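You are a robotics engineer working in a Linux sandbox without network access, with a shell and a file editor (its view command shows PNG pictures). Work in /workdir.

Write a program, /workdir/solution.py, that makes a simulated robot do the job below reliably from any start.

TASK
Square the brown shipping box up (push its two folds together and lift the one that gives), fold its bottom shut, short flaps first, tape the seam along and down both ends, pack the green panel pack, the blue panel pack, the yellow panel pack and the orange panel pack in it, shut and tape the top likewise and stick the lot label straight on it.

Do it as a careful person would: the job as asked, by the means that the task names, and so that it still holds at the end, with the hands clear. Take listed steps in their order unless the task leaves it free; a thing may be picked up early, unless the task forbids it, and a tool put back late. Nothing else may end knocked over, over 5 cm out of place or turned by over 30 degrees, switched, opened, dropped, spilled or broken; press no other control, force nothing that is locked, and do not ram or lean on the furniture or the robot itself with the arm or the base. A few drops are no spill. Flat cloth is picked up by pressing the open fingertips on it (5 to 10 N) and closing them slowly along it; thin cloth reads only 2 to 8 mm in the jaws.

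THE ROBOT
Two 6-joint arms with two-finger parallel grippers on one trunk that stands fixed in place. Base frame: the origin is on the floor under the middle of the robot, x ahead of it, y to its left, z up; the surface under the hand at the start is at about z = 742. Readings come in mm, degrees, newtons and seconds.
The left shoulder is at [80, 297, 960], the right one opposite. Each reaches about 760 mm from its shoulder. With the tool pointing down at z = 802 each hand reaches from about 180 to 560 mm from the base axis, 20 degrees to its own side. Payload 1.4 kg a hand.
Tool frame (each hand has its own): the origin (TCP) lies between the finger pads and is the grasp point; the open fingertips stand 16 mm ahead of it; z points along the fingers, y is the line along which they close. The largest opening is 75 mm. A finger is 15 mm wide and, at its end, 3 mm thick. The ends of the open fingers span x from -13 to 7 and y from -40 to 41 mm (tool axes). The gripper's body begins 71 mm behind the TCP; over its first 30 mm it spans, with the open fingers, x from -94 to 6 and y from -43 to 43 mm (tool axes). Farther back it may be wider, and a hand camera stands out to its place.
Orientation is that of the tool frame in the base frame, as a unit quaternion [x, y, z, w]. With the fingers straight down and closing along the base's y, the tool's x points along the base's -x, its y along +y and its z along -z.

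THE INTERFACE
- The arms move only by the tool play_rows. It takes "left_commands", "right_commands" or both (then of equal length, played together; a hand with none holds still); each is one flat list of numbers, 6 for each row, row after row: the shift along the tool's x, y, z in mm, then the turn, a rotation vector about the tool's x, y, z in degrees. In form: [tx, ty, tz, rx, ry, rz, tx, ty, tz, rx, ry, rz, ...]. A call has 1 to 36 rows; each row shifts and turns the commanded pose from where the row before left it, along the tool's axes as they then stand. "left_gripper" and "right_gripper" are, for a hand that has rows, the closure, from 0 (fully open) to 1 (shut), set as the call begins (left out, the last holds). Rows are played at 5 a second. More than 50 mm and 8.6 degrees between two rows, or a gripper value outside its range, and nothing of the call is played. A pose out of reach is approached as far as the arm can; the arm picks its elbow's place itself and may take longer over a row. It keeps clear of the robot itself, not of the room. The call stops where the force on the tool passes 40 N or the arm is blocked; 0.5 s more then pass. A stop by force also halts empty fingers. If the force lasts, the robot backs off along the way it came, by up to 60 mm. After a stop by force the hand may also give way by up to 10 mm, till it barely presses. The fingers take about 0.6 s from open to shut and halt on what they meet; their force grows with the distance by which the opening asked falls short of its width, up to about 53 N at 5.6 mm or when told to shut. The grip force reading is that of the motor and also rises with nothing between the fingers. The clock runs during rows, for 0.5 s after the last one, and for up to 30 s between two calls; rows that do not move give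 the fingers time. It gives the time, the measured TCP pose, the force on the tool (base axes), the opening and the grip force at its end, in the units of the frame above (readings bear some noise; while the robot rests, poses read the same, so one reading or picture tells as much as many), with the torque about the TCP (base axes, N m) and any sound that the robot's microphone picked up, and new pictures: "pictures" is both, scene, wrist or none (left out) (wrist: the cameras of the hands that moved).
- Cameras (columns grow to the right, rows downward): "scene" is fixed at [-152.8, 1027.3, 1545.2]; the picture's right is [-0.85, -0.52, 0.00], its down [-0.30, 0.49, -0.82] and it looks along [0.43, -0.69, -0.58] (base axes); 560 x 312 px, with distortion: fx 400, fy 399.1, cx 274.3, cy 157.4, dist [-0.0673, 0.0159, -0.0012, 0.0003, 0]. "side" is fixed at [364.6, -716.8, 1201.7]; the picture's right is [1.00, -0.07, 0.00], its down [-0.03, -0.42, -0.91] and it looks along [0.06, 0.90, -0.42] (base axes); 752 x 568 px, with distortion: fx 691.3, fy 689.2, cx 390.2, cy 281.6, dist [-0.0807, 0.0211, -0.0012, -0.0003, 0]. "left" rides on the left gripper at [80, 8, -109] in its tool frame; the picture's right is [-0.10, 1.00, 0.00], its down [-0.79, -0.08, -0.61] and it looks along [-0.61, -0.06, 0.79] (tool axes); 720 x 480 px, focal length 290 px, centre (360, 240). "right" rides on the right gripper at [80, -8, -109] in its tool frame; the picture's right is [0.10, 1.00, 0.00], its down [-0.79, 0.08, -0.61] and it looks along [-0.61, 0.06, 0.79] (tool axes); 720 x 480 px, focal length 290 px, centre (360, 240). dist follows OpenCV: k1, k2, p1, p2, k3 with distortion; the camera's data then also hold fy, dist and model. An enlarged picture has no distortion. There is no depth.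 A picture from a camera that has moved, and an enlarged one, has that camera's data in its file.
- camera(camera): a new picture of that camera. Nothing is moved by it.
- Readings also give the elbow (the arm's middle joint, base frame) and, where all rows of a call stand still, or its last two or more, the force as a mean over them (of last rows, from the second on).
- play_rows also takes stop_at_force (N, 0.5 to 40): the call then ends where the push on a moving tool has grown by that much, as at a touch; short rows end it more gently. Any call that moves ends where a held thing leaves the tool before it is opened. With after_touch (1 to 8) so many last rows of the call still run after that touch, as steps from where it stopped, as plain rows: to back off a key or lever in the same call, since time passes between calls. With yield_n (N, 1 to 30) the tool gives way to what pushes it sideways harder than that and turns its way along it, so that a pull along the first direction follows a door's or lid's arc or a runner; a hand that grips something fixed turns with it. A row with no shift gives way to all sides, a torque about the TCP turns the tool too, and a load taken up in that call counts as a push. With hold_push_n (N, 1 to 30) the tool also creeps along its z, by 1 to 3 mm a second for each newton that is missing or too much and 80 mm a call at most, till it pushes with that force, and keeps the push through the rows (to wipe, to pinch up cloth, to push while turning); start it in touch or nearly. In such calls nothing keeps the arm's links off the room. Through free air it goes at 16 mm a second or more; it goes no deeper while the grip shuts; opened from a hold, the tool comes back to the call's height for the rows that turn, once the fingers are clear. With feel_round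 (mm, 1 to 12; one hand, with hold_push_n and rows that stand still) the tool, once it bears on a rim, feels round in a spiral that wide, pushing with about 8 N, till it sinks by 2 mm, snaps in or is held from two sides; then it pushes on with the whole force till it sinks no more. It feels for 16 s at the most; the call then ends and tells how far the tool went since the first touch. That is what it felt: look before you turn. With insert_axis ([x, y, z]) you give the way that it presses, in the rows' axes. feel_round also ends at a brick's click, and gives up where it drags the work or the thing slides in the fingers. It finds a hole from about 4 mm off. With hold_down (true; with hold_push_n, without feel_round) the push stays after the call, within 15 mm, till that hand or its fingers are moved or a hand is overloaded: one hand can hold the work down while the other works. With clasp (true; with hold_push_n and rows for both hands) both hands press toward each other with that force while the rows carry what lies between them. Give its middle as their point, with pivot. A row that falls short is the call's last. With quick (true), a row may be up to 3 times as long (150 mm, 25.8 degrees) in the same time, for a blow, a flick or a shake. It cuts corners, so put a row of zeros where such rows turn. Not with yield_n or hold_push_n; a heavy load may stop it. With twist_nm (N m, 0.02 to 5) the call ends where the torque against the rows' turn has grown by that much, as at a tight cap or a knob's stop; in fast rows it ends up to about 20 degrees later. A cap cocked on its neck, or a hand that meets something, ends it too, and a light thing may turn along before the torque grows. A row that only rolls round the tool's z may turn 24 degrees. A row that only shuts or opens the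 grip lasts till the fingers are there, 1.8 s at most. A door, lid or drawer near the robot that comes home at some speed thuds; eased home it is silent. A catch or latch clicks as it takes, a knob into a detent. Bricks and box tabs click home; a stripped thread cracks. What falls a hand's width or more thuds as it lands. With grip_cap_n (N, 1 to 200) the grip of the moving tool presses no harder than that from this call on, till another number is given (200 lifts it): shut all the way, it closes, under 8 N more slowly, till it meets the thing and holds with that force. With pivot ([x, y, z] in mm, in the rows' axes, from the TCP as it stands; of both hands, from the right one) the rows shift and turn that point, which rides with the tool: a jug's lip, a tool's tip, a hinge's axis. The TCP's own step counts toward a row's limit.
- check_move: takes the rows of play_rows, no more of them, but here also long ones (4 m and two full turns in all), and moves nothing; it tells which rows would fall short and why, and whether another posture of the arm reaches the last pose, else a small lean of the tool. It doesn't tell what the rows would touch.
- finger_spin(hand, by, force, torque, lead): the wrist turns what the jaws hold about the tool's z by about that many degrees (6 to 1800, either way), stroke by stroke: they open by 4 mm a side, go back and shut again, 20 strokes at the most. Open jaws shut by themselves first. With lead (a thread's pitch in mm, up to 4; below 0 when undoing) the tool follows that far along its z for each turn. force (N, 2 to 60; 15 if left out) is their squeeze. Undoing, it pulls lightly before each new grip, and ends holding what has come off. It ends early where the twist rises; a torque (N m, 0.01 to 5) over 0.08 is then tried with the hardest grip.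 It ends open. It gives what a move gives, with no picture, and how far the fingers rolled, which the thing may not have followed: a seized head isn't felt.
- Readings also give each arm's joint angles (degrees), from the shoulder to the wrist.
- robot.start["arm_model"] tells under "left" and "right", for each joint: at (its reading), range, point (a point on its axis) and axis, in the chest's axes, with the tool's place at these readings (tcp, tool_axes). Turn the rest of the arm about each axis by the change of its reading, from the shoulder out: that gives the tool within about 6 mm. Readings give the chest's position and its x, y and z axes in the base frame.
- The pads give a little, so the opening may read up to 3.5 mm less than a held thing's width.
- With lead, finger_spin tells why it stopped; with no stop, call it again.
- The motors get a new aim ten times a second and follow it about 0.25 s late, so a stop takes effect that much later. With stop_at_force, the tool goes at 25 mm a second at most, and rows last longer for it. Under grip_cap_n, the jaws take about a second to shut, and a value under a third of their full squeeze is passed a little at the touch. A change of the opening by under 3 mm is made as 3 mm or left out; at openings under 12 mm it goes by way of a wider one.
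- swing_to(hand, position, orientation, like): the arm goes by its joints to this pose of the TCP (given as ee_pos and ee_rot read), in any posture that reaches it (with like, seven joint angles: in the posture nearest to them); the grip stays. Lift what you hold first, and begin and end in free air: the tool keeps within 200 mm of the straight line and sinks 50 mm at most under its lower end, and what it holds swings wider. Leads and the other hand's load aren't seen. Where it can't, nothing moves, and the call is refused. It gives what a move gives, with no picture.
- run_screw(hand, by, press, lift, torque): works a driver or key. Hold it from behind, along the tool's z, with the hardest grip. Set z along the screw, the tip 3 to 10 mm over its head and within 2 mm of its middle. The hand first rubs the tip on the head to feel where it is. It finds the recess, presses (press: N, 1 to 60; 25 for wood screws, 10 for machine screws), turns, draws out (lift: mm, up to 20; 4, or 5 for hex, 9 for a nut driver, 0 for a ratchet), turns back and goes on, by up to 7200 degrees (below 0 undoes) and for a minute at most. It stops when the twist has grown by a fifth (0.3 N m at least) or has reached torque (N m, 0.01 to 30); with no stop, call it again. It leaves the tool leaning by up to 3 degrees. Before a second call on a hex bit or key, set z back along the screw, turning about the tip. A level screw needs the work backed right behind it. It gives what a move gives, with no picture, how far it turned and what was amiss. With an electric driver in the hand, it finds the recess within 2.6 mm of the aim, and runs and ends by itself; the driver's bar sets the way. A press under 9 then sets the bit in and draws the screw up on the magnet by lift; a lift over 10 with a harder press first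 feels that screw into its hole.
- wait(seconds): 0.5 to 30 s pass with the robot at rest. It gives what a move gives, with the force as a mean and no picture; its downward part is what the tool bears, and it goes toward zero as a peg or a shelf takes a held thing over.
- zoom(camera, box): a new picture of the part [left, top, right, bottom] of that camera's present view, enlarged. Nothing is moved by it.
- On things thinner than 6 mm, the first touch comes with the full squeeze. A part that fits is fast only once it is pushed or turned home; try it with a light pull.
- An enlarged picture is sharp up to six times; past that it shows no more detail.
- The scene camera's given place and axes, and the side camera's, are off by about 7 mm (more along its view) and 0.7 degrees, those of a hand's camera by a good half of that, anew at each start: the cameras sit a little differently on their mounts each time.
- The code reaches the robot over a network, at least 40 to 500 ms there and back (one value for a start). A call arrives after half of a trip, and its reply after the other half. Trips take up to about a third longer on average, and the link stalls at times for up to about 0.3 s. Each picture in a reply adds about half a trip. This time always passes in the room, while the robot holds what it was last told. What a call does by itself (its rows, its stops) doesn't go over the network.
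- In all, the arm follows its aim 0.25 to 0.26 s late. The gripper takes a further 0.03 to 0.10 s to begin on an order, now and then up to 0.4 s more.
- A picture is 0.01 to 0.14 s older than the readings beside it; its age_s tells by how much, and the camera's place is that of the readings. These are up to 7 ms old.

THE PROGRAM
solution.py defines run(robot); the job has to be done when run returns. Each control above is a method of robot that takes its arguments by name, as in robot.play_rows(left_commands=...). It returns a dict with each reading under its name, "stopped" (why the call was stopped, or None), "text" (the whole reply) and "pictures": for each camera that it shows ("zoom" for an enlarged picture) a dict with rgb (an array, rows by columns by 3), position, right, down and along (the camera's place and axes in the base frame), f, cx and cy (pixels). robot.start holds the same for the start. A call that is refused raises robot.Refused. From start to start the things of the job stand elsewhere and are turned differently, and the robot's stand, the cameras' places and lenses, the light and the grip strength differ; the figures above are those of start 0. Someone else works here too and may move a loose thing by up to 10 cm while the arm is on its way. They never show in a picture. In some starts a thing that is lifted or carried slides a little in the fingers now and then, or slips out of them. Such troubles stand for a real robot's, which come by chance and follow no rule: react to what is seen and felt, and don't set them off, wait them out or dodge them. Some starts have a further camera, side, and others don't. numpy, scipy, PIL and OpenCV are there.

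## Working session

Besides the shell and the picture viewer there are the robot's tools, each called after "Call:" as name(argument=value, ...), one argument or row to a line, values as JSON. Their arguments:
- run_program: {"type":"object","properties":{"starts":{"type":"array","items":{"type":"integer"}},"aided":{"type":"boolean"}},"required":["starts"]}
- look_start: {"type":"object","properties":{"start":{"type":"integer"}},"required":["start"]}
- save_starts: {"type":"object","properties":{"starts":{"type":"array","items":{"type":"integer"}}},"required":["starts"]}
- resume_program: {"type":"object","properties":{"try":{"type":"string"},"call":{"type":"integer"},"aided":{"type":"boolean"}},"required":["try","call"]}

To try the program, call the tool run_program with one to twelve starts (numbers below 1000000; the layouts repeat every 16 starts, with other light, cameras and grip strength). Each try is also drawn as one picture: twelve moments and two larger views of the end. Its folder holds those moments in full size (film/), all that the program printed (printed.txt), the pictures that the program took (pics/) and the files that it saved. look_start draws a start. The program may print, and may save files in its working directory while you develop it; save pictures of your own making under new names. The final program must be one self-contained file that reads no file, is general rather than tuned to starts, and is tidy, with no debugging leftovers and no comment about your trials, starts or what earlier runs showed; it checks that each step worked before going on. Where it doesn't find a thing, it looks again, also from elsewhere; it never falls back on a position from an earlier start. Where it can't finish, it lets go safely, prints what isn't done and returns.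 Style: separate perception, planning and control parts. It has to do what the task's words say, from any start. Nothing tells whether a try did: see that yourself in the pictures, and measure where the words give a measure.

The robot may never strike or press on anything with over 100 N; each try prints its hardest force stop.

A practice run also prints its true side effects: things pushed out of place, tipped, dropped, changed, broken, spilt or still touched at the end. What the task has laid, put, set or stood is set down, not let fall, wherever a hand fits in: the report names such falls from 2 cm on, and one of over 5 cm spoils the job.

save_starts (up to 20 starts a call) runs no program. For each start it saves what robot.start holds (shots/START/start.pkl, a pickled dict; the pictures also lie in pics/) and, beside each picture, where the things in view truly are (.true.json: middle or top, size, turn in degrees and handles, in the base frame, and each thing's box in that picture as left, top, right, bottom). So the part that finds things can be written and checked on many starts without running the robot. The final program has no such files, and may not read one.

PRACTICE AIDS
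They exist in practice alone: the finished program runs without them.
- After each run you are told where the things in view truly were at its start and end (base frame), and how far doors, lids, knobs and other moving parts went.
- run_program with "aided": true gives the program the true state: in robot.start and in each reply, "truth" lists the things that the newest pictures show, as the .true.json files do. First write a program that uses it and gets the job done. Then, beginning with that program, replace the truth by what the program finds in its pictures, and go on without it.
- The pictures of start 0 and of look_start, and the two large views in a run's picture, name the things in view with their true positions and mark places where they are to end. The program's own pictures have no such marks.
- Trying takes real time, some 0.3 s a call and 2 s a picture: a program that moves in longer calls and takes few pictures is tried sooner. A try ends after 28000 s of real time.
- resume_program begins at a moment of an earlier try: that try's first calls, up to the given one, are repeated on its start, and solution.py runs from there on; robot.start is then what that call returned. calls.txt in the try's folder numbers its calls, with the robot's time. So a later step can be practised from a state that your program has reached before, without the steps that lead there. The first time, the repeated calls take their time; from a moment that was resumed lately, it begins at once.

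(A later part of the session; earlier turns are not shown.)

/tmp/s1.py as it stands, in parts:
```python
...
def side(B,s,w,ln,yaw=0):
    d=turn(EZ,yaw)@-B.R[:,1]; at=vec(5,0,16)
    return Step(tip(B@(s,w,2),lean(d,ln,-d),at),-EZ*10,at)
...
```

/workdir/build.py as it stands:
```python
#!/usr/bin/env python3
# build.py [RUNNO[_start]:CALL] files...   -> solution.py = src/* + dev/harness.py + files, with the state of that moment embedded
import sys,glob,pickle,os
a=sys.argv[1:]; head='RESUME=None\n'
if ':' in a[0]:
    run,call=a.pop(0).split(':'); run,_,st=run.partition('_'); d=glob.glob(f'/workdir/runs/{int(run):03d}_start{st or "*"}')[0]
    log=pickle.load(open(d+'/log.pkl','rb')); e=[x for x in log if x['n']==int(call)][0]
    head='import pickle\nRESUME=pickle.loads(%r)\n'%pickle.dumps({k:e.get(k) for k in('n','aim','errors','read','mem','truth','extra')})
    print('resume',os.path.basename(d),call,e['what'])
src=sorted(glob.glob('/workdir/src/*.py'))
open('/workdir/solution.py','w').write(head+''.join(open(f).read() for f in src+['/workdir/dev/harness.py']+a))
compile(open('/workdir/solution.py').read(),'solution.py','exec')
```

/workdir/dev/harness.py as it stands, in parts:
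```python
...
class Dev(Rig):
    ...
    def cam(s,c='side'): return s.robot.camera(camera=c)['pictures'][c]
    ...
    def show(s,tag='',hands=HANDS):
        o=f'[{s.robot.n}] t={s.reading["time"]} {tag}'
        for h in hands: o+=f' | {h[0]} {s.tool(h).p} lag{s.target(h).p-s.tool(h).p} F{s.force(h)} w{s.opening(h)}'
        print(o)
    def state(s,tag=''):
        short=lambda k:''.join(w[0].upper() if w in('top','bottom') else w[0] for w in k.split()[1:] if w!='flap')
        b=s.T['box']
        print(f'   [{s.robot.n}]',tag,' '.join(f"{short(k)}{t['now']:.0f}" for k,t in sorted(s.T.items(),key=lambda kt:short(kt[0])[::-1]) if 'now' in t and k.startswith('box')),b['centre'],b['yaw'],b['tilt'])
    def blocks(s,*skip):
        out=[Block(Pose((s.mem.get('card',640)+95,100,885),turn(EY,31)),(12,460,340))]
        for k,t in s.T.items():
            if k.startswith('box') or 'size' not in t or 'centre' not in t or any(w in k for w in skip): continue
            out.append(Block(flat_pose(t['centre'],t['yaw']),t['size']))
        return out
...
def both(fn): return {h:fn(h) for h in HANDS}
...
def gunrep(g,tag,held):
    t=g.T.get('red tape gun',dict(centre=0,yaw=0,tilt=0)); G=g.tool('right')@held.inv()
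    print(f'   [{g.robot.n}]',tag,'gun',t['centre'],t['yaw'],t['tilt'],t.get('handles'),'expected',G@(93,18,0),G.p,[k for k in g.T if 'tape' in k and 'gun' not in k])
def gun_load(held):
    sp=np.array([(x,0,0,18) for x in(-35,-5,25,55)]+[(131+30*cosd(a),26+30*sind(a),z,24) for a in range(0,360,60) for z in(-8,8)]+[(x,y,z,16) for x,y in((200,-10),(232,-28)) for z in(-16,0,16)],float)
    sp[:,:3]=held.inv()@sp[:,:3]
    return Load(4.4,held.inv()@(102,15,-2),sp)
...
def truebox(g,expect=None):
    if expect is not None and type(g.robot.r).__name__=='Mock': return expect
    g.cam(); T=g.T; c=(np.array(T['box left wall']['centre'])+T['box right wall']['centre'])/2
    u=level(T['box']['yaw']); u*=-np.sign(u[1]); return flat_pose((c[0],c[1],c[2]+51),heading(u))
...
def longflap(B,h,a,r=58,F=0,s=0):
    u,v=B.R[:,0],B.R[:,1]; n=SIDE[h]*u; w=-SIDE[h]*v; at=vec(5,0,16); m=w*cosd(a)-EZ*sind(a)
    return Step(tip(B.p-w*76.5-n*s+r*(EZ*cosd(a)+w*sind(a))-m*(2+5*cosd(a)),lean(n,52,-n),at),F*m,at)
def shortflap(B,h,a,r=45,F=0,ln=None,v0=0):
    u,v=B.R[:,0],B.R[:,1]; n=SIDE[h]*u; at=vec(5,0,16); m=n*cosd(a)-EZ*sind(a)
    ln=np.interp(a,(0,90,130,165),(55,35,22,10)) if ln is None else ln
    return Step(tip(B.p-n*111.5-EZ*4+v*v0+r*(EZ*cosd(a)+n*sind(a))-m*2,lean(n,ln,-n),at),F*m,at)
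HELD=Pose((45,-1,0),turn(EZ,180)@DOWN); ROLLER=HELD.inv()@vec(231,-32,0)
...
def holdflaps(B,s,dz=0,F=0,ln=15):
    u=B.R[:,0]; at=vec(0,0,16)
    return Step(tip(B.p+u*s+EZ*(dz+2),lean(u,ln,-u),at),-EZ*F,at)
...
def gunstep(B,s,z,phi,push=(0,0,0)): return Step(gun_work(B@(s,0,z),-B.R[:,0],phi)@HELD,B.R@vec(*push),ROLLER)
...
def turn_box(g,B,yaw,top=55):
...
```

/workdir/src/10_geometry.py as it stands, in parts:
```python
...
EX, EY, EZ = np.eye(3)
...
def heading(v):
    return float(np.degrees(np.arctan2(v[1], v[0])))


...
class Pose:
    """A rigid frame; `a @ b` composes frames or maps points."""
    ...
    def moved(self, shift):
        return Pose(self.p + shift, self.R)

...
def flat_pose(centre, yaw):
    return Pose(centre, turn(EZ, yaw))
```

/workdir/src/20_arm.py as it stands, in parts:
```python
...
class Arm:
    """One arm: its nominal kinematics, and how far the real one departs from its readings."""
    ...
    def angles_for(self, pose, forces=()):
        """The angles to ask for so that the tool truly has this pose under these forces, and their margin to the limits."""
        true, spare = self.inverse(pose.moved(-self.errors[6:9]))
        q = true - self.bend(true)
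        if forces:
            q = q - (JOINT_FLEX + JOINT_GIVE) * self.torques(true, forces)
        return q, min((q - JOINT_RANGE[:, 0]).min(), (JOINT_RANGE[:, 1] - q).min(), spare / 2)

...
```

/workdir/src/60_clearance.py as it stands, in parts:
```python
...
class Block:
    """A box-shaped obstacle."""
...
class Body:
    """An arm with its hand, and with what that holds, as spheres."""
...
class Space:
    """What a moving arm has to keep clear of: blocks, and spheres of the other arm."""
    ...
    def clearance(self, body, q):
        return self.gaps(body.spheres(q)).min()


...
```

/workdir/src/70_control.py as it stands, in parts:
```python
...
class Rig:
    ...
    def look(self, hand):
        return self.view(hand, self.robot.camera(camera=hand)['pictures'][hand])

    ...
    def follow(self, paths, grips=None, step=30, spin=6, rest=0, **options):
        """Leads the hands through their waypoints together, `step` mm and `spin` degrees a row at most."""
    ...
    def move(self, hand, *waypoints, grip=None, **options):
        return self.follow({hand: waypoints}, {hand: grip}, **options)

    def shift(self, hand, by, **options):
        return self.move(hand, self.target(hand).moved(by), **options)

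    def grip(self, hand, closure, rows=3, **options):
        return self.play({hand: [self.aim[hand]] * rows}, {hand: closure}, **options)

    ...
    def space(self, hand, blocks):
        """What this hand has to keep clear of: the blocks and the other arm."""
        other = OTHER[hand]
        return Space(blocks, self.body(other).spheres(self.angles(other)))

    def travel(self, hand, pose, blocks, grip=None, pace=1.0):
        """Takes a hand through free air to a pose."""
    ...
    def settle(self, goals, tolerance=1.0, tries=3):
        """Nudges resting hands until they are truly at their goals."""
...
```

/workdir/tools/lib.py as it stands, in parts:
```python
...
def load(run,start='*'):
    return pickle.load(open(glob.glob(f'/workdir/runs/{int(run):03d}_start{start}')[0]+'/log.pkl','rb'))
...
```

View /workdir/view/m.png

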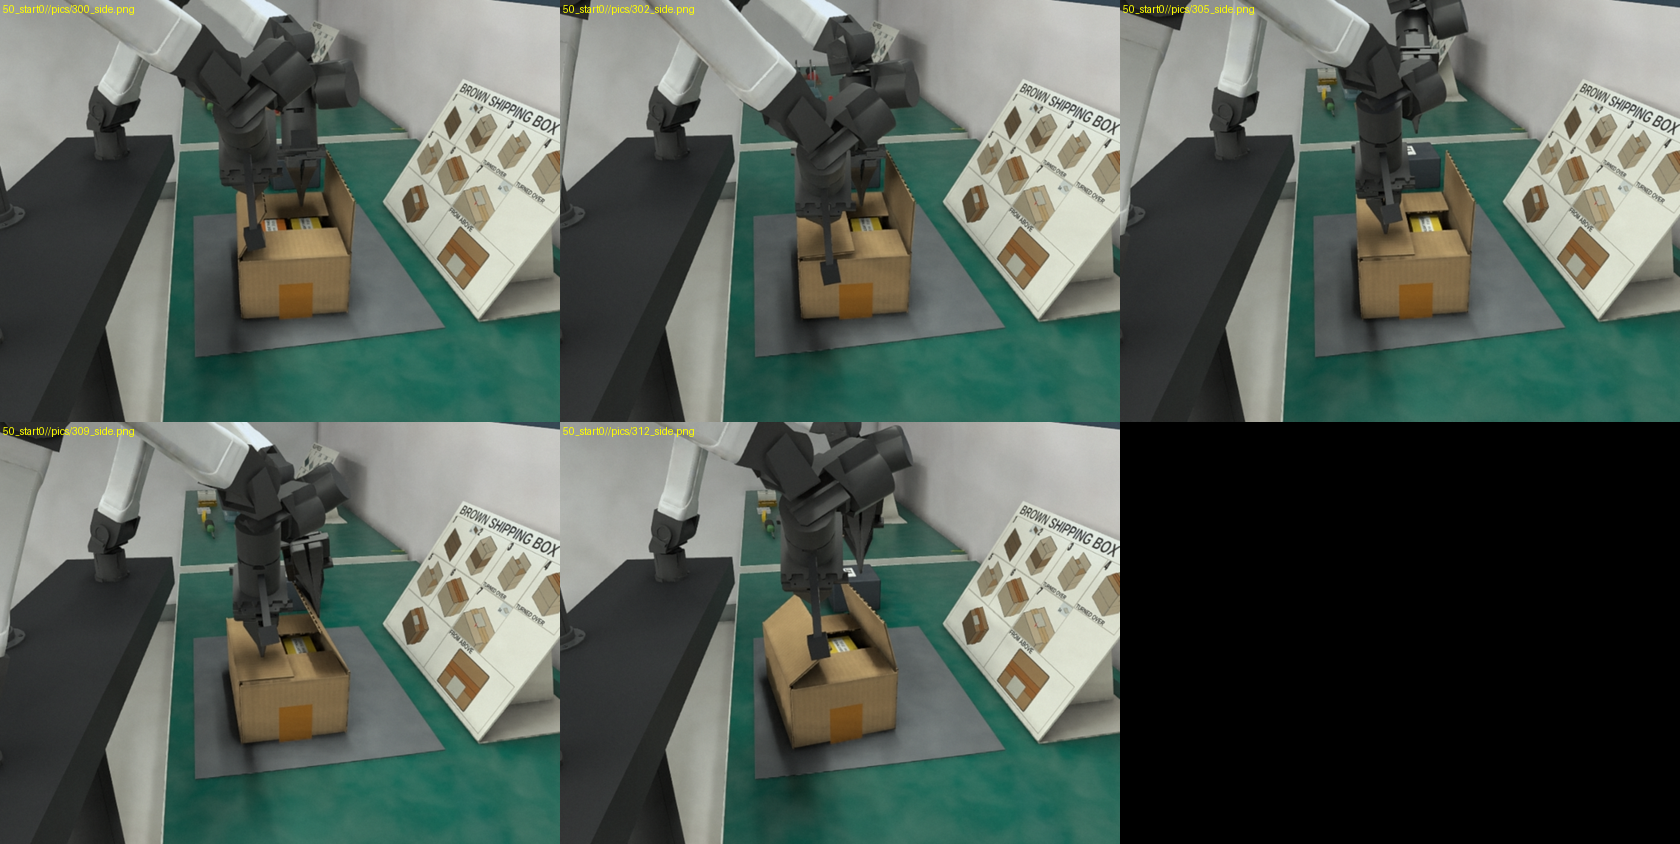

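```bash
cd /workdir && cat > dev/e31.py <<'EOF'
def main(g):
    B=flat_pose((394,1,844),-91); u,v=B.R[:,0],B.R[:,1]
    V={'left':28,'right':0}; S=lambda h,a,r=45,F=0,ln=None:shortflap(B,h,a,r,F,ln,V[h])
    g.move('left',S('left',96,40,0,25),S('left',96,60,0,30),S('left',96,60,19,30),step=8); g.cam(); g.state('held'); g.show()
    L=lambda h,a,r=58,F=0,s=12:longflap(B,h,a,r,F,s)
    g.move('right',L('right',-15,100,s=70),L('right',-15))
    g.move('right',*[L('right',a,F=np.clip(a/2,0,8.5)) for a in range(-5,41,5)],step=8,rest=2); g.cam(); g.state('near 40'); g.show()
    g.move('right',*[L('right',a,F=8.5) for a in range(50,91,10)],L('right',90,50,19),step=8,rest=2); g.cam(); g.state('near 90'); g.show()
    g.move('left',S('left',90,60,0,30),S('left',60,80,0,30),S('left',10,120),step=12)
    g.move('left',L('left',-15,100,s=70),L('left',-15))
    g.move('left',*[L('left',a,F=np.clip(a/2,0,8.5)) for a in range(-5,41,5)],step=10,rest=2); g.cam(); g.state('far 40'); g.show()
    g.move('left',*[L('left',a,F=8.5) for a in range(50,91,10)],step=10,rest=2); g.cam(); g.state('far 90'); g.show()
    g.move('right',L('right',90,F=7),step=8)
    g.follow(both(lambda h:[L(h,a,F=max(0,a-48)/7) for a in range(80,29,-10)]+[L(h,30,100,s=70)]),step=10); g.cam(); g.state('released')
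EOF
./build.py 50:243 dev/e31.py; tools/dry.py 128 | grep -E 'UNR|EXC|dry|^left|^right' | cut -c1-200
```

```text
resume 050_start0 243 camera
dry time 518
```

Call:
resume_program(
  try="runs/050_start0",
  call=243,
  aided=true,
)

```text
start 0: the program ran to its end; ended at 519 s after 16 calls; force stops 0; side effects: none; picture: runs/051_start0/film.png
truly, at the start (base frame, mm): brown shipping box middle [430.0, 105.0, 744.0], turned -94.0 degrees; green panel pack middle [298.0, 418.0, 760.0], turned -43.0 degrees; brown shipping box inside top [385.0, 108.0, 820.0], turned -94.0 degrees; blue panel pack middle [335.0, 299.0, 760.0], turned 27.0 degrees; yellow panel pack middle [322.0, -218.0, 761.0], turned -16.0 degrees; orange panel pack middle [494.0, -202.0, 760.0], turned 10.0 degrees; lot label middle [397.0, 425.0, 815.0], turned -84.0 degrees; brown shipping box back bottom flap middle [330.0, -38.0, 753.0], turned to 0.0 degrees (shut 90.0, open 0.0); brown shipping box right bottom flap middle [331.0, -73.0, 746.0], turned to -0.0 degrees (shut 90.0, open 0.0); brown shipping box back wall middle [418.0, -45.0, 753.0], turned to 178.0 degrees (shut 90.0, open 0.0); brown shipping box right wall middle [415.0, -80.0, 746.0], turned to 2.0 degrees (shut 90.0, open 0.0); brown shipping box front bottom flap middle [341.0, 112.0, 744.0], turned to 0.0 degrees (shut 90.0, open 0.0); brown shipping box left bottom flap middle [348.0, 147.0, 750.0], turned to 0.0 degrees (shut 90.0, open 0.0); brown shipping box left wall middle [433.0, 140.0, 750.0], turned to 2.0 degrees (shut 90.0, open 0.0); brown shipping box back top flap middle [507.0, -52.0, 753.0], turned to 0.0 degrees (shut 90.0, open 0.0); label feeder middle [434.0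, 429.0, 777.0], turned -84.0 degrees
truly, at the end (base frame, mm): brown shipping box middle [472.0, -1.0, 794.0], turned -91.0 degrees; yellow panel pack middle [427.0, 9.0, 809.0], turned 88.0 degrees; orange panel pack middle [371.0, 11.0, 809.0], turned 89.0 degrees; lot label middle [397.0, 425.0, 815.0], turned -84.0 degrees; brown shipping box front top flap middle [454.0, 0.0, 879.0], turned to 28.0 degrees (shut 90.0, open 0.0); brown shipping box left top flap middle [397.0, 74.0, 843.0], turned to 87.0 degrees (shut 90.0, open 0.0); brown shipping box right top flap middle [394.0, -73.0, 843.0], turned to 87.1 degrees (shut 90.0, open 0.0); brown shipping box back top flap middle [348.0, 1.0, 869.0], turned to 51.6 degrees (shut 90.0, open 0.0); brown shipping box right wall middle [393.0, -111.0, 794.0], turned to 89.8 degrees (shut 90.0, open 0.0); brown shipping box left wall middle [397.0, 112.0, 794.0], turned to 89.8 degrees (shut 90.0, open 0.0); brown shipping box back wall middle [318.0, 2.0, 794.0], turned to 90.2 degrees (shut 90.0, open 0.0); boxing leaflet middle [743.0, 81.0, 873.0], turned -84.0 degrees; label feeder middle [434.0, 429.0, 777.0], turned -84.0 degrees; red tape gun middle [380.0, -464.0, 769.0], turned 44.0 degrees
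truly, parts that move: brown shipping box back bottom flap turns from 90 (shut) to 0 (open) degrees: 0 at the start, 0 to 90.2 on the way, 90 at the end; brown shipping box right bottom flap turns from 90 (shut) to 0 (open) degrees: -0 at the start, -0 to 89.8 on the way, 89.8 at the end; brown shipping box back wall turns from 90 (shut) to 0 (open) degrees: 178 at the start, 90.2 to 178 on the way, 90.2 at the end; brown shipping box right wall turns from 90 (shut) to 0 (open) degrees: 2 at the start, 2 to 89.8 on the way, 89.8 at the end; brown shipping box front bottom flap turns from 90 (shut) to 0 (open) degrees: 0 at the start, 0 to 90.2 on the way, 90 at the end; brown shipping box left bottom flap turns from 90 (shut) to 0 (open) degrees: 0 at the start, 0 to 89.8 on the way, 89.7 at the end; brown shipping box left wall turns from 90 (shut) to 0 (open) degrees: 2 at the start, 2 to 89.8 on the way, 89.8 at the end; brown shipping box back top flap turns from 90 (shut) to 0 (open) degrees: 0 at the start, -1.4 to 90.7 on the way, 51.6 at the end
   [245] held bB90 fB90 lB90 rB90 bT-1 fT-1 lT98 rT87 bw90 lw90 rw90 [471.0, 0.0, 794.0] -91.0 90
[245] t=483.1  | l [424.   64.1 848.2] lag[-1.1 -8.3  3.9] F[ 0.1 -1.5 20.5] w0.0 | r [ 387.8 -124.1  962.1] lag[-92.6  82.3 -50. ] F[-0.2  0.   1. ] w0.0
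   [248] near 40 bB90 fB90 lB90 rB90 bT39 fT-1 lT98 rT87 bw90 lw90 rw90 [471.0, 0.0, 794.0] -91.0 90
[248] t=490.2  | l [424.2  64.  848.2] lag[-1.3 -8.3  3.8] F[-0.  -0.6 19.4] w0.0 | r [352.7 -22.  904.5] lag[-2.7  2.2  1.4] F[-6.8  0.5  3.4] w0.0
   [250] near 90 bB90 fB90 lB90 rB90 bT91 fT-1 lT98 rT96 bw90 lw90 rw90 [471.0, 0.0, 794.0] -91.0 90
[250] t=496.0  | l [424.9  64.8 848.2] lag[-1.9 -9.   3.9] F[-0.1 -0.4 19.8] w0.0 | r [365.4 -23.5 855.8] lag[1.8 3.5 4. ] F[ 0.6  0.2 17.5] w0.0
   [254] far 40 bB90 fB90 lB90 rB90 bT90 fT52 lT90 rT90 bw90 lw90 rw90 [471.0, 0.0, 794.0] -91.0 90
[254] t=507.2  | l [427.4  22.7 891.2] lag[10.7 -0.9 14.7] F[ 6.6 -1.7  3.8] w0.0 | r [366.  -23.1 856.3] lag[1.2 3.  3.5] F[ 0.6 -0.  17.9] w0.0
   [256] far 90 bB90 fB90 lB90 rB90 bT90 fT64 lT90 rT90 bw90 lw90 rw90 [471.0, 0.0, 794.0] -91.0 90
[256] t=510.5  | l [382.2  28.7 859.1] lag[30.7 -6.5  0.7] F[-5.5  4.  14.3] w0.0 | r [365.9 -23.1 856.2] lag[1.3 3.  3.6] F[ 0.6  0.2 18.5] w0.0
   [259] released bB90 fB90 lB90 rB90 bT52 fT28 lT87 rT87 bw90 lw90 rw90 [472.0, -1.0, 794.0] -91.0 90
```

```bash
cd /workdir && python3 - <<'EOF'
import glob,cv2,numpy as np
f=sorted(glob.glob('/workdir/runs/051_start0/pics/*side.png'))[-3:]
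cv2.imwrite('/workdir/view/m.png',np.hstack([cv2.resize(cv2.imread(x)[100:450,260:560],None,fx=1.7,fy=1.7) for x in f]))
EOF
```

```text
(no output)
```

View /workdir/view/m.png

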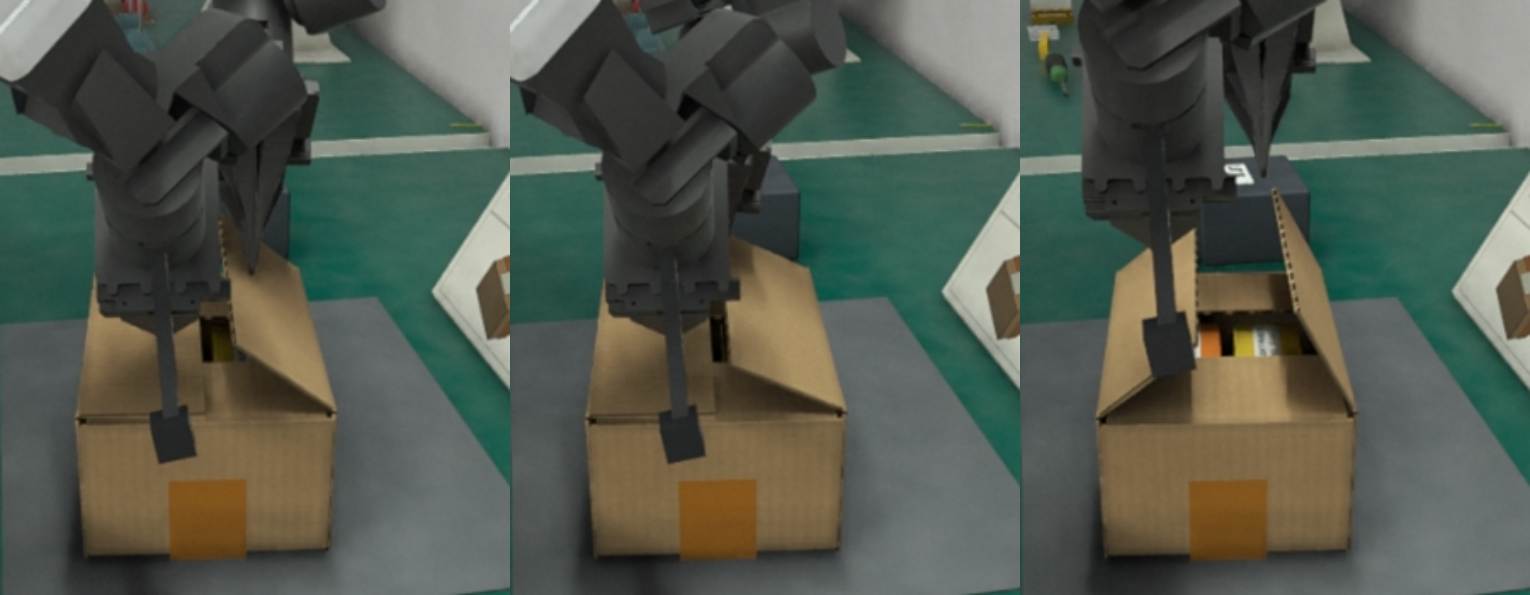

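```bash
cd /workdir && cat > dev/e32.py <<'EOF'
def main(g):
    B=flat_pose((394,1,844),-91); u,v=B.R[:,0],B.R[:,1]
    V={'left':28,'right':0}; S=lambda h,a,r=45,F=0,ln=None:shortflap(B,h,a,r,F,ln,V[h])
    L=lambda h,a,r=58,F=0,s=12:longflap(B,h,a,r,F,s)
    g.move('right',L('right',90,28,19),step=8)
    g.move('left',S('left',90,60,0,30),S('left',60,80,0,30),S('left',10,120),step=12)
    g.move('left',L('left',-15,100,s=70),L('left',-15))
    g.move('left',*[L('left',a,55,F=np.clip(a/2,0,7.5)) for a in range(-5,41,5)],step=10,rest=2); g.cam(); g.state('far 40'); g.show()
    g.move('left',*[L('left',a,55,F=7.5) for a in range(50,91,10)],step=10,rest=2); g.cam(); g.state('far 90'); g.show()
    g.move('right',L('right',90,F=7),step=8)
    g.follow(both(lambda h:[L(h,a,F=max(0,a-48)/7) for a in range(80,29,-10)]+[L(h,30,100,s=70)]),step=10); g.cam(); g.state('released')
    B=truebox(g,B); turn_box(g,B,-42); B=truebox(g,flat_pose(B.p,-40)); print(B.p,heading(B.R[:,0])); g.state('turned')
    box=Block(Pose(B.p-EZ*25,B.R),(230,160,160))
    G=flat_pose((325,-542,769),44); held=HELD
    g.travel('left',holdflaps(B,-60,75,0,30).pose,g.blocks('pack')+[box],grip=0)
    g.travel('right',(G@held).moved(EZ*80),g.blocks('pack')+[box],grip=0)
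    g.move('right',G@held,step=15); g.settle({'right':G@held}); g.grip('right',1,grip_cap_n=200); g.loads['right']=gun_load(held)
    g.shift('right',EZ*50,step=8); g.shift('right',EZ*130,step=15); g.look('right'); gunrep(g,'lifted',held)
EOF
./build.py 51:250 dev/e32.py; tools/dry.py 128 | grep -E 'UNR|EXC|dry|^left|^right' | cut -c1-200
```

```text
resume 051_start0 250 camera
left 18 [ 3.1 -7.  -6.4] [-6.3 -6.5  4.1]
right 21 [ 3.2  8.  -5.1] [-9.3  3.7 -0. ]
dry time 552
```

Call:
resume_program(
  try="runs/051_start0",
  call=250,
  aided=true,
)

```text
start 0: the program ran to its end; ended at 554 s after 25 calls; force stops 0; side effects: lot gun is still touched; picture: runs/052_start0/film.png
truly, at the start (base frame, mm): brown shipping box middle [430.0, 105.0, 744.0], turned -94.0 degrees; green panel pack middle [298.0, 418.0, 760.0], turned -43.0 degrees; brown shipping box inside top [385.0, 108.0, 820.0], turned -94.0 degrees; blue panel pack middle [335.0, 299.0, 760.0], turned 27.0 degrees; yellow panel pack middle [322.0, -218.0, 761.0], turned -16.0 degrees; orange panel pack middle [494.0, -202.0, 760.0], turned 10.0 degrees; lot label middle [397.0, 425.0, 815.0], turned -84.0 degrees; brown shipping box back bottom flap middle [330.0, -38.0, 753.0], turned to 0.0 degrees (shut 90.0, open 0.0); brown shipping box right bottom flap middle [331.0, -73.0, 746.0], turned to -0.0 degrees (shut 90.0, open 0.0); brown shipping box back wall middle [418.0, -45.0, 753.0], turned to 178.0 degrees (shut 90.0, open 0.0); brown shipping box right wall middle [415.0, -80.0, 746.0], turned to 2.0 degrees (shut 90.0, open 0.0); brown shipping box front bottom flap middle [341.0, 112.0, 744.0], turned to 0.0 degrees (shut 90.0, open 0.0); brown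 shipping box left bottom flap middle [348.0, 147.0, 750.0], turned to 0.0 degrees (shut 90.0, open 0.0); brown shipping box left wall middle [433.0, 140.0, 750.0], turned to 2.0 degrees (shut 90.0, open 0.0); brown shipping box back top flap middle [507.0, -52.0, 753.0], turned to 0.0 degrees (shut 90.0, open 0.0); label feeder middle [434.0, 429.0, 777.0], turned -84.0 degrees
truly, at the end (base frame, mm): brown shipping box middle [490.0, 79.0, 794.0], turned -61.0 degrees; yellow panel pack middle [446.0, 65.0, 809.0], turned 118.0 degrees; orange panel pack middle [397.0, 39.0, 809.0], turned 118.0 degrees; lot label middle [397.0, 425.0, 815.0], turned -84.0 degrees; red tape gun middle [380.0, -466.0, 948.0], turned 44.0 degrees; brown shipping box left wall middle [369.0, 140.0, 794.0], turned to 89.8 degrees (shut 90.0, open 0.0); brown shipping box left top flap middle [388.0, 107.0, 843.0], turned to 87.1 degrees (shut 90.0, open 0.0); brown shipping box back wall middle [356.0, 5.0, 794.0], turned to 90.2 degrees (shut 90.0, open 0.0); brown shipping box back top flap middle [382.0, 20.0, 868.0], turned to 52.4 degrees (shut 90.0, open 0.0); brown shipping box front top flap middle [465.0, 65.0, 869.0], turned to 50.6 degrees (shut 90.0, open 0.0); brown shipping box right top flap middle [458.0, -22.0, 843.0], turned to 87.2 degrees (shut 90.0, open 0.0); label feeder middle [434.0, 429.0, 777.0], turned -84.0 degrees; brown shipping box right wall middle [477.0, -56.0, 794.0], turned to 89.8 degrees (shut 90.0, open 0.0)
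truly, parts that move: brown shipping box back bottom flap turns from 90 (shut) to 0 (open) degrees: 0 at the start, 0 to 0 on the way, 0 at the end; brown shipping box right bottom flap turns from 90 (shut) to 0 (open) degrees: -0 at the start, -0 to 89.8 on the way, 89.7 at the end; brown shipping box back wall turns from 90 (shut) to 0 (open) degrees: 178 at the start, 90.2 to 178 on the way, 90.2 at the end; brown shipping box right wall turns from 90 (shut) to 0 (open) degrees: 2 at the start, 2 to 89.8 on the way, 89.8 at the end; brown shipping box front bottom flap turns from 90 (shut) to 0 (open) degrees: 0 at the start, 0 to 0 on the way, 0 at the end; brown shipping box left bottom flap turns from 90 (shut) to 0 (open) degrees: 0 at the start, 0 to 0 on the way, 0 at the end; brown shipping box left wall turns from 90 (shut) to 0 (open) degrees: 2 at the start, 2 to 89.8 on the way, 89.8 at the end; brown shipping box back top flap turns from 90 (shut) to 0 (open) degrees: 0 at the start, -1.4 to 90.7 on the way, 52.4 at the end
   [255] far 40 bB90 fB90 lB90 rB90 bT90 fT34 lT90 rT90 bw90 lw90 rw90 [471.0, 0.0, 794.0] -91.0 90
[255] t=508.5  | l [441.6  23.4 900.8] lag[-1.6 -1.7  2.8] F[6.5 0.5 5.4] w0.0 | r [341.8 -21.3 856.6] lag[3.4 1.6 3.2] F[ 0.6 -0.2 17.4] w0.0
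   [257] far 90 bB90 fB90 lB90 rB90 bT90 fT90 lT90 rT90 bw90 lw90 rw90 [471.0, 0.0, 794.0] -91.0 90
[257] t=511.7  | l [415.2  22.5 858.8] lag[ 0.6 -0.4  1. ] F[-0.2 -0.   7.6] w0.0 | r [341.8 -21.3 856.6] lag[3.4 1.6 3.2] F[ 0.2 -0.3 17.4] w0.0
   [260] released bB90 fB90 lB90 rB90 bT52 fT51 lT87 rT87 bw90 lw90 rw90 [471.0, 0.0, 794.0] -91.0 90
left 18 [ 3.1 -7.  -6.4] [-6.3 -6.5  4.1]
right 21 [ 3.2  8.  -5.1] [-9.3  3.7 -0. ]
[423.  42. 845.] -61.0
   [265] turned bB90 fB90 lB90 rB90 bT52 fT51 lT87 rT87 bw90 lw90 rw90 [490.0, 79.0, 794.0] -61.0 90
  STOP 266 stopped in row 10 (left hand): the arm was blocked (hand on the robot's body); the commanded pose is now the m
   [275] lifted gun [380.0, -466.0, 948.0] 44.0 1 [[325.0, -544.0, 949.0]] expected [ 376.4 -466.2  947. ] [ 321.9 -543.6  948.4] []
```

```bash
cd /workdir && cat > /tmp/a.py <<'EOF'
exec(open('/workdir/tools/lib.py').read())
L=load(52)
for e in L:
    if 260<=e['n']<=267 and 'left_ee_pos' in e:
        print(e['n'],e['what'],e['time'],e['left_ee_pos'],e['left_force'],e['right_ee_pos'],e['right_force'],e['stopped'])
        if e['n']==266: print(e['left_joint angles'],e['right_joint angles'],e['text'][:600])
EOF
python3 /tmp/a.py; ls runs/052_start0/film; tail -28 runs/052_start0/calls.txt | cut -c1-120 | head -16
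```

```text
262 play_rows 525.8 [343.8, 170.8, 835.1] [0.0, 0.3, 1.5] [351.7, -74.4, 955.6] [-1.2, 0.6, -0.3] None
263 play_rows 529.8 [344.0, 171.3, 835.3] [0.2, 0.5, 0.3] [431.9, -169.9, 845.8] [2.2, -0.3, -0.3] None
264 play_rows 534.9 [243.9, 80.4, 824.0] [0.7, -1.1, -1.2] [535.2, -80.5, 849.4] [2.7, 0.7, -1.3] None
266 play_rows 538.7 [247.0, 183.3, 809.6] [0.7, 0.2, 0.2] [534.9, -79.7, 849.2] [-0.1, -0.1, -0.6] stopped in row 10 (left hand): the arm was blocked (hand on the robot's body); the commanded pose is now the measured one
[4.2, -7.4, 0.0, 169.5, -1.6, 68.0, 98.1] [8.3, 47.7, 0.0, 95.2, -7.9, 40.4, 51.9] time: 538.7
left_ee_pos: [247.0, 183.3, 809.6]
left_ee_rot: [0.685, -0.684, 0.248, 0.043]
left_force: [0.7, 0.2, 0.2]
left_moment: [-0.03, 0.04, -0.01]
left_width: 74.8
left_grasp_force: 0.1
left_joint angles: [4.2, -7.4, 0.0, 169.5, -1.6, 68.0, 98.1]
left_elbow: [45.9, 301.1, 1222.1]
right_ee_pos: [534.9, -79.7, 849.2]
right_ee_rot: [0.162, 0.839, 0.509, 0.107]
right_force: [-0.1, -0.1, -0.6]
right_moment: [-0.01, 0.03, 0.04]
right_width: 0.0
right_grasp_force: 0.0
right_joint angles: [8.3, 47.7, 0.0, 95.2, -7.9, 40.4, 51.9]
right_elbow: [273.0, -268.9, 1137.9]
left joints allow a turn about 
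267 play_rows 543.2 [247.0, 183.3, 809.5] [0.8, 0.0, 0.8] [352.9, -521.8, 860.3] [-0.1, 0.1, 0.2] None
00_478s.png
01_478s.png
02_504s.png
03_504s.png
04_504s.png
05_504s.png
06_535s.png
07_535s.png
08_535s.png
09_535s.png
10_554s.png
11_554s.png
248 490.3 s camera
249 496.0 s play_rows
250 496.2 s camera
251 497.7 s play_rows
252 502.4 s play_rows
253 504.2 s play_rows
254 508.5 s play_rows
255 508.6 s camera
256 511.7 s play_rows
257 511.8 s camera
258 515.0 s play_rows
259 520.2 s play_rows
260 520.4 s camera
261 520.5 s camera
262 525.8 s play_rows
263 529.8 s play_rows
```

View /workdir/runs/052_start0/film.png

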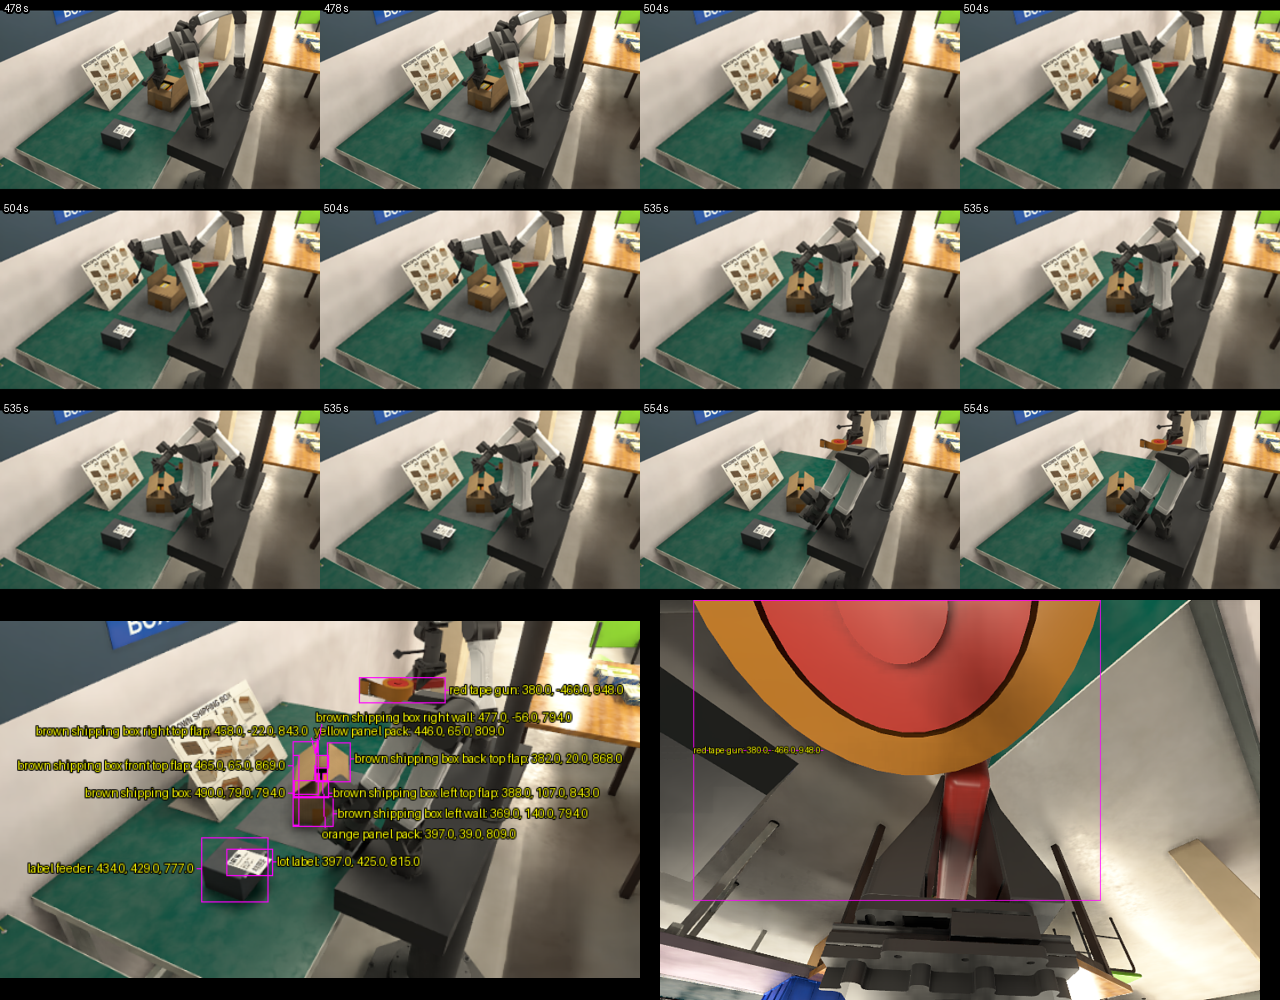

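```bash
cd /workdir
cat > /tmp/a.py <<'EOF'
exec(open('/workdir/tools/lib.py').read())
arm=Arm('right'); load=gun_load(HELD); body=Body(arm,22,load.spheres); space=Space([])
keys=[(150,-55,10,(0,0,0)),(125,-55,10,(-5.5,0,0)),(125,-12,10,(-5.5,0,0)),(102,14,10,(0,0,-6.5)),(45,14,5,(0,0,-6.5)),(-60,14,-20,(0,0,-6.5)),(-101,14,-38,(0,0,-6.5)),(-125,-12,-48,(5.5,0,0)),(-125,-55,-48,(5.5,0,0)),(-125,-55,-34,(4,0,0)),(-150,-50,-35,(0,0,0))]
def score(B):
    m=c=99
    for k in keys:
        st=gunstep(B,*k); m=min(m,arm.angles_for(st.pose,[(load.centre,-EZ*4.4),(st.at,-st.push)])[1]); c=min(c,space.clearance(body,arm.angles_for(st.pose)[0]))
    return m,c
for z in(919,844):
  print('rim',z)
  for x in(350,380,410,440,470,500):
    o=f'{x}: '
    for y in(-140,-100,-60,-20,20):
        r={a:score(flat_pose((x,y,z),a)) for a in range(-75,-14,5)}; ok=[a for a,(m,c) in r.items() if m>2 and c>8]
        o+=f' y{y}: '+(f'{ok[0]}..{ok[-1]} m{max(r[a][0] for a in ok):.0f}' if ok else '   -    ').ljust(13)
    print(o)
EOF
python3 /tmp/a.py
```

```text
rim 919
350:  y-140: -75..-30 m26  y-100: -75..-20 m29  y-60: -75..-15 m30  y-20: -75..-15 m32  y20: -75..-15 m34 
380:  y-140: -75..-30 m29  y-100: -75..-20 m31  y-60: -75..-15 m31  y-20: -75..-15 m34  y20: -75..-15 m35 
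410:  y-140: -75..-25 m31  y-100: -75..-20 m33  y-60: -75..-15 m33  y-20: -75..-15 m35  y20: -75..-15 m36 
440:  y-140: -75..-25 m32  y-100: -75..-15 m34  y-60: -75..-15 m36  y-20: -75..-15 m37  y20: -75..-15 m38 
470:  y-140: -75..-20 m35  y-100: -75..-15 m36  y-60: -75..-15 m36  y-20: -75..-15 m37  y20: -75..-15 m38 
500:  y-140: -75..-25 m36  y-100: -75..-25 m36  y-60: -75..-20 m37  y-20: -75..-25 m39  y20: -75..-25 m41 
rim 844
350:  y-140: -75..-60 m11  y-100: -75..-60 m12  y-60: -75..-60 m11  y-20: -75..-60 m10  y20: -75..-60 m10 
380:  y-140: -75..-50 m13  y-100: -75..-50 m13  y-60: -75..-50 m14  y-20: -75..-45 m16  y20: -75..-40 m18 
410:  y-140: -75..-55 m14  y-100: -75..-45 m15  y-60: -75..-40 m17  y-20: -75..-35 m18  y20: -75..-30 m19 
440:  y-140: -75..-55 m14  y-100: -75..-45 m16  y-60: -75..-40 m17  y-20: -75..-35 m19  y20: -75..-30 m22 
470:  y-140: -75..-55 m17  y-100: -75..-45 m18  y-60: -75..-40 m20  y-20: -75..-35 m22  y20: -75..-30 m24 
500:  y-140: -75..-50 m20  y-100: -75..-45 m21  y-60: -75..-40 m23  y-20: -75..-35 m24  y20: -75..-30 m26 
```

```bash
cd /workdir && cat >> /tmp/a.py <<'EOF'
EOF
sed -i '/^for z in(919,844):/,$d' /tmp/a.py && cat >> /tmp/a.py <<'EOF'
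for z in(919,844):
  for a in(-100,-90,-80):
    print('rim',z,'yaw',a)
    for x in(350,380,410,440,470,500):
        print(f'  {x}: '+''.join('  y%d: %3.0f/%3.0f'%(y,*score(flat_pose((x,y,z),a))) for y in(-140,-100,-60,-20,20)))
B=flat_pose((420,-40,844),-90)
for k in keys: print(k,arm.angles_for(gunstep(B,*k).pose))
EOF
python3 /tmp/a.py
```

```text
rim 919 yaw -100
  350:   y-140:   3/ 36  y-100:   1/ 34  y-60:   0/ 41  y-20:  -5/ 26  y20: -24/ 25
  380:   y-140:   6/ 50  y-100:   4/ 48  y-60:   3/ 46  y-20:  -9/ 26  y20: -28/ 25
  410:   y-140:   9/ 60  y-100:   7/ 54  y-60:   3/ 41  y-20: -15/ 26  y20: -33/ 25
  440:   y-140:  12/ 58  y-100:  10/ 50  y-60:  -3/ 31  y-20: -20/ 25  y20: -38/ 25
  470:   y-140:  15/ 55  y-100:   7/ 45  y-60:  -9/ 26  y-20: -27/ 25  y20: -44/ 25
  500:   y-140:  16/ 51  y-100:  -0/ 32  y-60: -17/ 26  y-20: -34/ 25  y20: -51/ 24
rim 919 yaw -90
  350:   y-140:   8/ 52  y-100:   7/ 51  y-60:   6/ 51  y-20:   5/ 49  y20:  -6/ 26
  380:   y-140:  12/ 60  y-100:  10/ 60  y-60:   9/ 57  y-20:   8/ 46  y20:  -9/ 26
  410:   y-140:  15/ 67  y-100:  13/ 62  y-60:  12/ 55  y-20:   5/ 43  y20: -13/ 26
  440:   y-140:  18/ 66  y-100:  16/ 60  y-60:  15/ 52  y-20:   0/ 34  y20: -18/ 26
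  470:   y-140:  21/ 64  y-100:  19/ 58  y-60:  12/ 49  y-20:  -5/ 26  y20: -23/ 25
  500:   y-140:  24/ 61  y-100:  22/ 54  y-60:   6/ 44  y-20: -12/ 26  y20: -29/ 25
rim 919 yaw -80
  350:   y-140:  13/ 59  y-100:  12/ 61  y-60:  11/ 62  y-20:  11/ 59  y20:  10/ 49
  380:   y-140:  17/ 66  y-100:  16/ 68  y-60:  15/ 65  y-20:  14/ 58  y20:  11/ 48
  410:   y-140:  21/ 71  y-100:  20/ 69  y-60:  18/ 63  y-20:  17/ 56  y20:   8/ 45
  440:   y-140:  25/ 72  y-100:  23/ 68  y-60:  21/ 62  y-20:  20/ 54  y20:   4/ 42
  470:   y-140:  28/ 70  y-100:  26/ 66  y-60:  25/ 60  y-20:  18/ 52  y20:  -0/ 31
  500:   y-140:  32/ 69  y-100:  30/ 64  y-60:  28/ 58  y-20:  12/ 49  y20:  -6/ 26
rim 844 yaw -100
  350:   y-140:  -6/ 34  y-100:  -6/ 30  y-60:  -6/ 34  y-20:  -4/ 25  y20: -18/ 16
  380:   y-140:  -5/ 35  y-100:  -5/ 35  y-60:  -4/ 34  y-20:  -3/ 16  y20: -22/ 16
  410:   y-140:  -1/ 35  y-100:  -1/ 35  y-60:   0/ 35  y-20:  -9/ 16  y20: -27/ 16
  440:   y-140:   5/ 35  y-100:   4/ 35  y-60:   3/ 29  y-20: -15/ 16  y20: -33/ 16
  470:   y-140:   8/ 35  y-100:   7/ 35  y-60:  -3/ 16  y-20: -21/ 16  y20: -39/ 16
  500:   y-140:   8/ 35  y-100:   6/ 32  y-60: -11/ 16  y-20: -28/ 16  y20: -46/ 16
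rim 844 yaw -90
  350:   y-140:  -4/ 34  y-100:  -4/ 34  y-60:  -4/ 35  y-20:  -3/ 35  y20:   0/ 23
  380:   y-140:   0/ 34  y-100:  -0/ 34  y-60:   0/ 35  y-20:   2/ 35  y20:  -3/ 16
  410:   y-140:   6/ 34  y-100:   5/ 35  y-60:   6/ 35  y-20:   7/ 35  y20:  -7/ 16
  440:   y-140:   9/ 35  y-100:   9/ 35  y-60:   8/ 35  y-20:   7/ 32  y20: -12/ 16
  470:   y-140:  10/ 35  y-100:   9/ 35  y-60:   8/ 36  y-20:   1/ 24  y20: -17/ 16
  500:   y-140:  11/ 36  y-100:  10/ 36  y-60:  10/ 36  y-20:  -5/ 16  y20: -23/ 16
rim 844 yaw -80
  350:   y-140:   2/ 32  y-100:   1/ 33  y-60:   1/ 34  y-20:   2/ 34  y20:   5/ 35
  380:   y-140:   8/ 33  y-100:   6/ 34  y-60:   7/ 35  y-20:   8/ 35  y20:   7/ 35
  410:   y-140:  10/ 34  y-100:  10/ 35  y-60:   9/ 35  y-20:   9/ 35  y20:   8/ 35
  440:   y-140:  11/ 35  y-100:  10/ 35  y-60:  10/ 35  y-20:   9/ 36  y20:   9/ 36
  470:   y-140:  12/ 35  y-100:  12/ 36  y-60:  11/ 36  y-20:  11/ 36  y20:   6/ 31
  500:   y-140:  15/ 36  y-100:  14/ 36  y-60:  13/ 36  y-20:  13/ 36  y20:   1/ 24
(150, -55, 10, (0, 0, 0)) (array([ 11.5,  -7.4, 168. , -71.4, 101.5,  10. ]), np.float64(6.9844204896902795))
(125, -55, 10, (-5.5, 0, 0)) (array([ 18.4,  -5.7, 166.7, -71.8, 108.4,  10. ]), np.float64(8.326161306237367))
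(125, -12, 10, (-5.5, 0, 0)) (array([ 18.4, -19.7, 161.3, -52.4, 108.4,  10. ]), np.float64(13.71455512305107))
(102, 14, 10, (0, 0, -6.5)) (array([ 24.3, -22.5, 155.7, -44. , 114.3,  10. ]), np.float64(19.287742190039296))
(45, 14, 5, (0, 0, -6.5)) (array([ 40.3, -11.9, 147.5, -46.4, 130.3,   5. ]), np.float64(27.5043972688116))
(-60, 14, -20, (0, 0, -6.5)) (array([ 62.3,  22.1, 109.4, -42.4, 152.3, -20. ]), np.float64(25.66841657455231))
(-101, 14, -38, (0, 0, -6.5)) (array([ 67.9,  44.3,  79.6, -34.9, 157.9, -38. ]), np.float64(20.057170965476047))
(-125, -12, -48, (5.5, 0, 0)) (array([ 70.1,  61.8,  58.2, -31.2, 160.1, -48.1]), np.float64(17.9016517196265))
(-125, -55, -48, (5.5, 0, 0)) (array([ 70.1,  66.2,  59.7, -37.1, 160.1, -48.1]), np.float64(17.9016517196265))
(-125, -55, -34, (4, 0, 0)) (array([ 68.3,  52.3,  79.8, -43.3, 158.3, -34. ]), np.float64(19.65795290339753))
(-150, -50, -35, (0, 0, 0)) (array([ 69.4,  57.9,  67.9, -37. , 159.4, -35. ]), np.float64(18.561070384703783))
```

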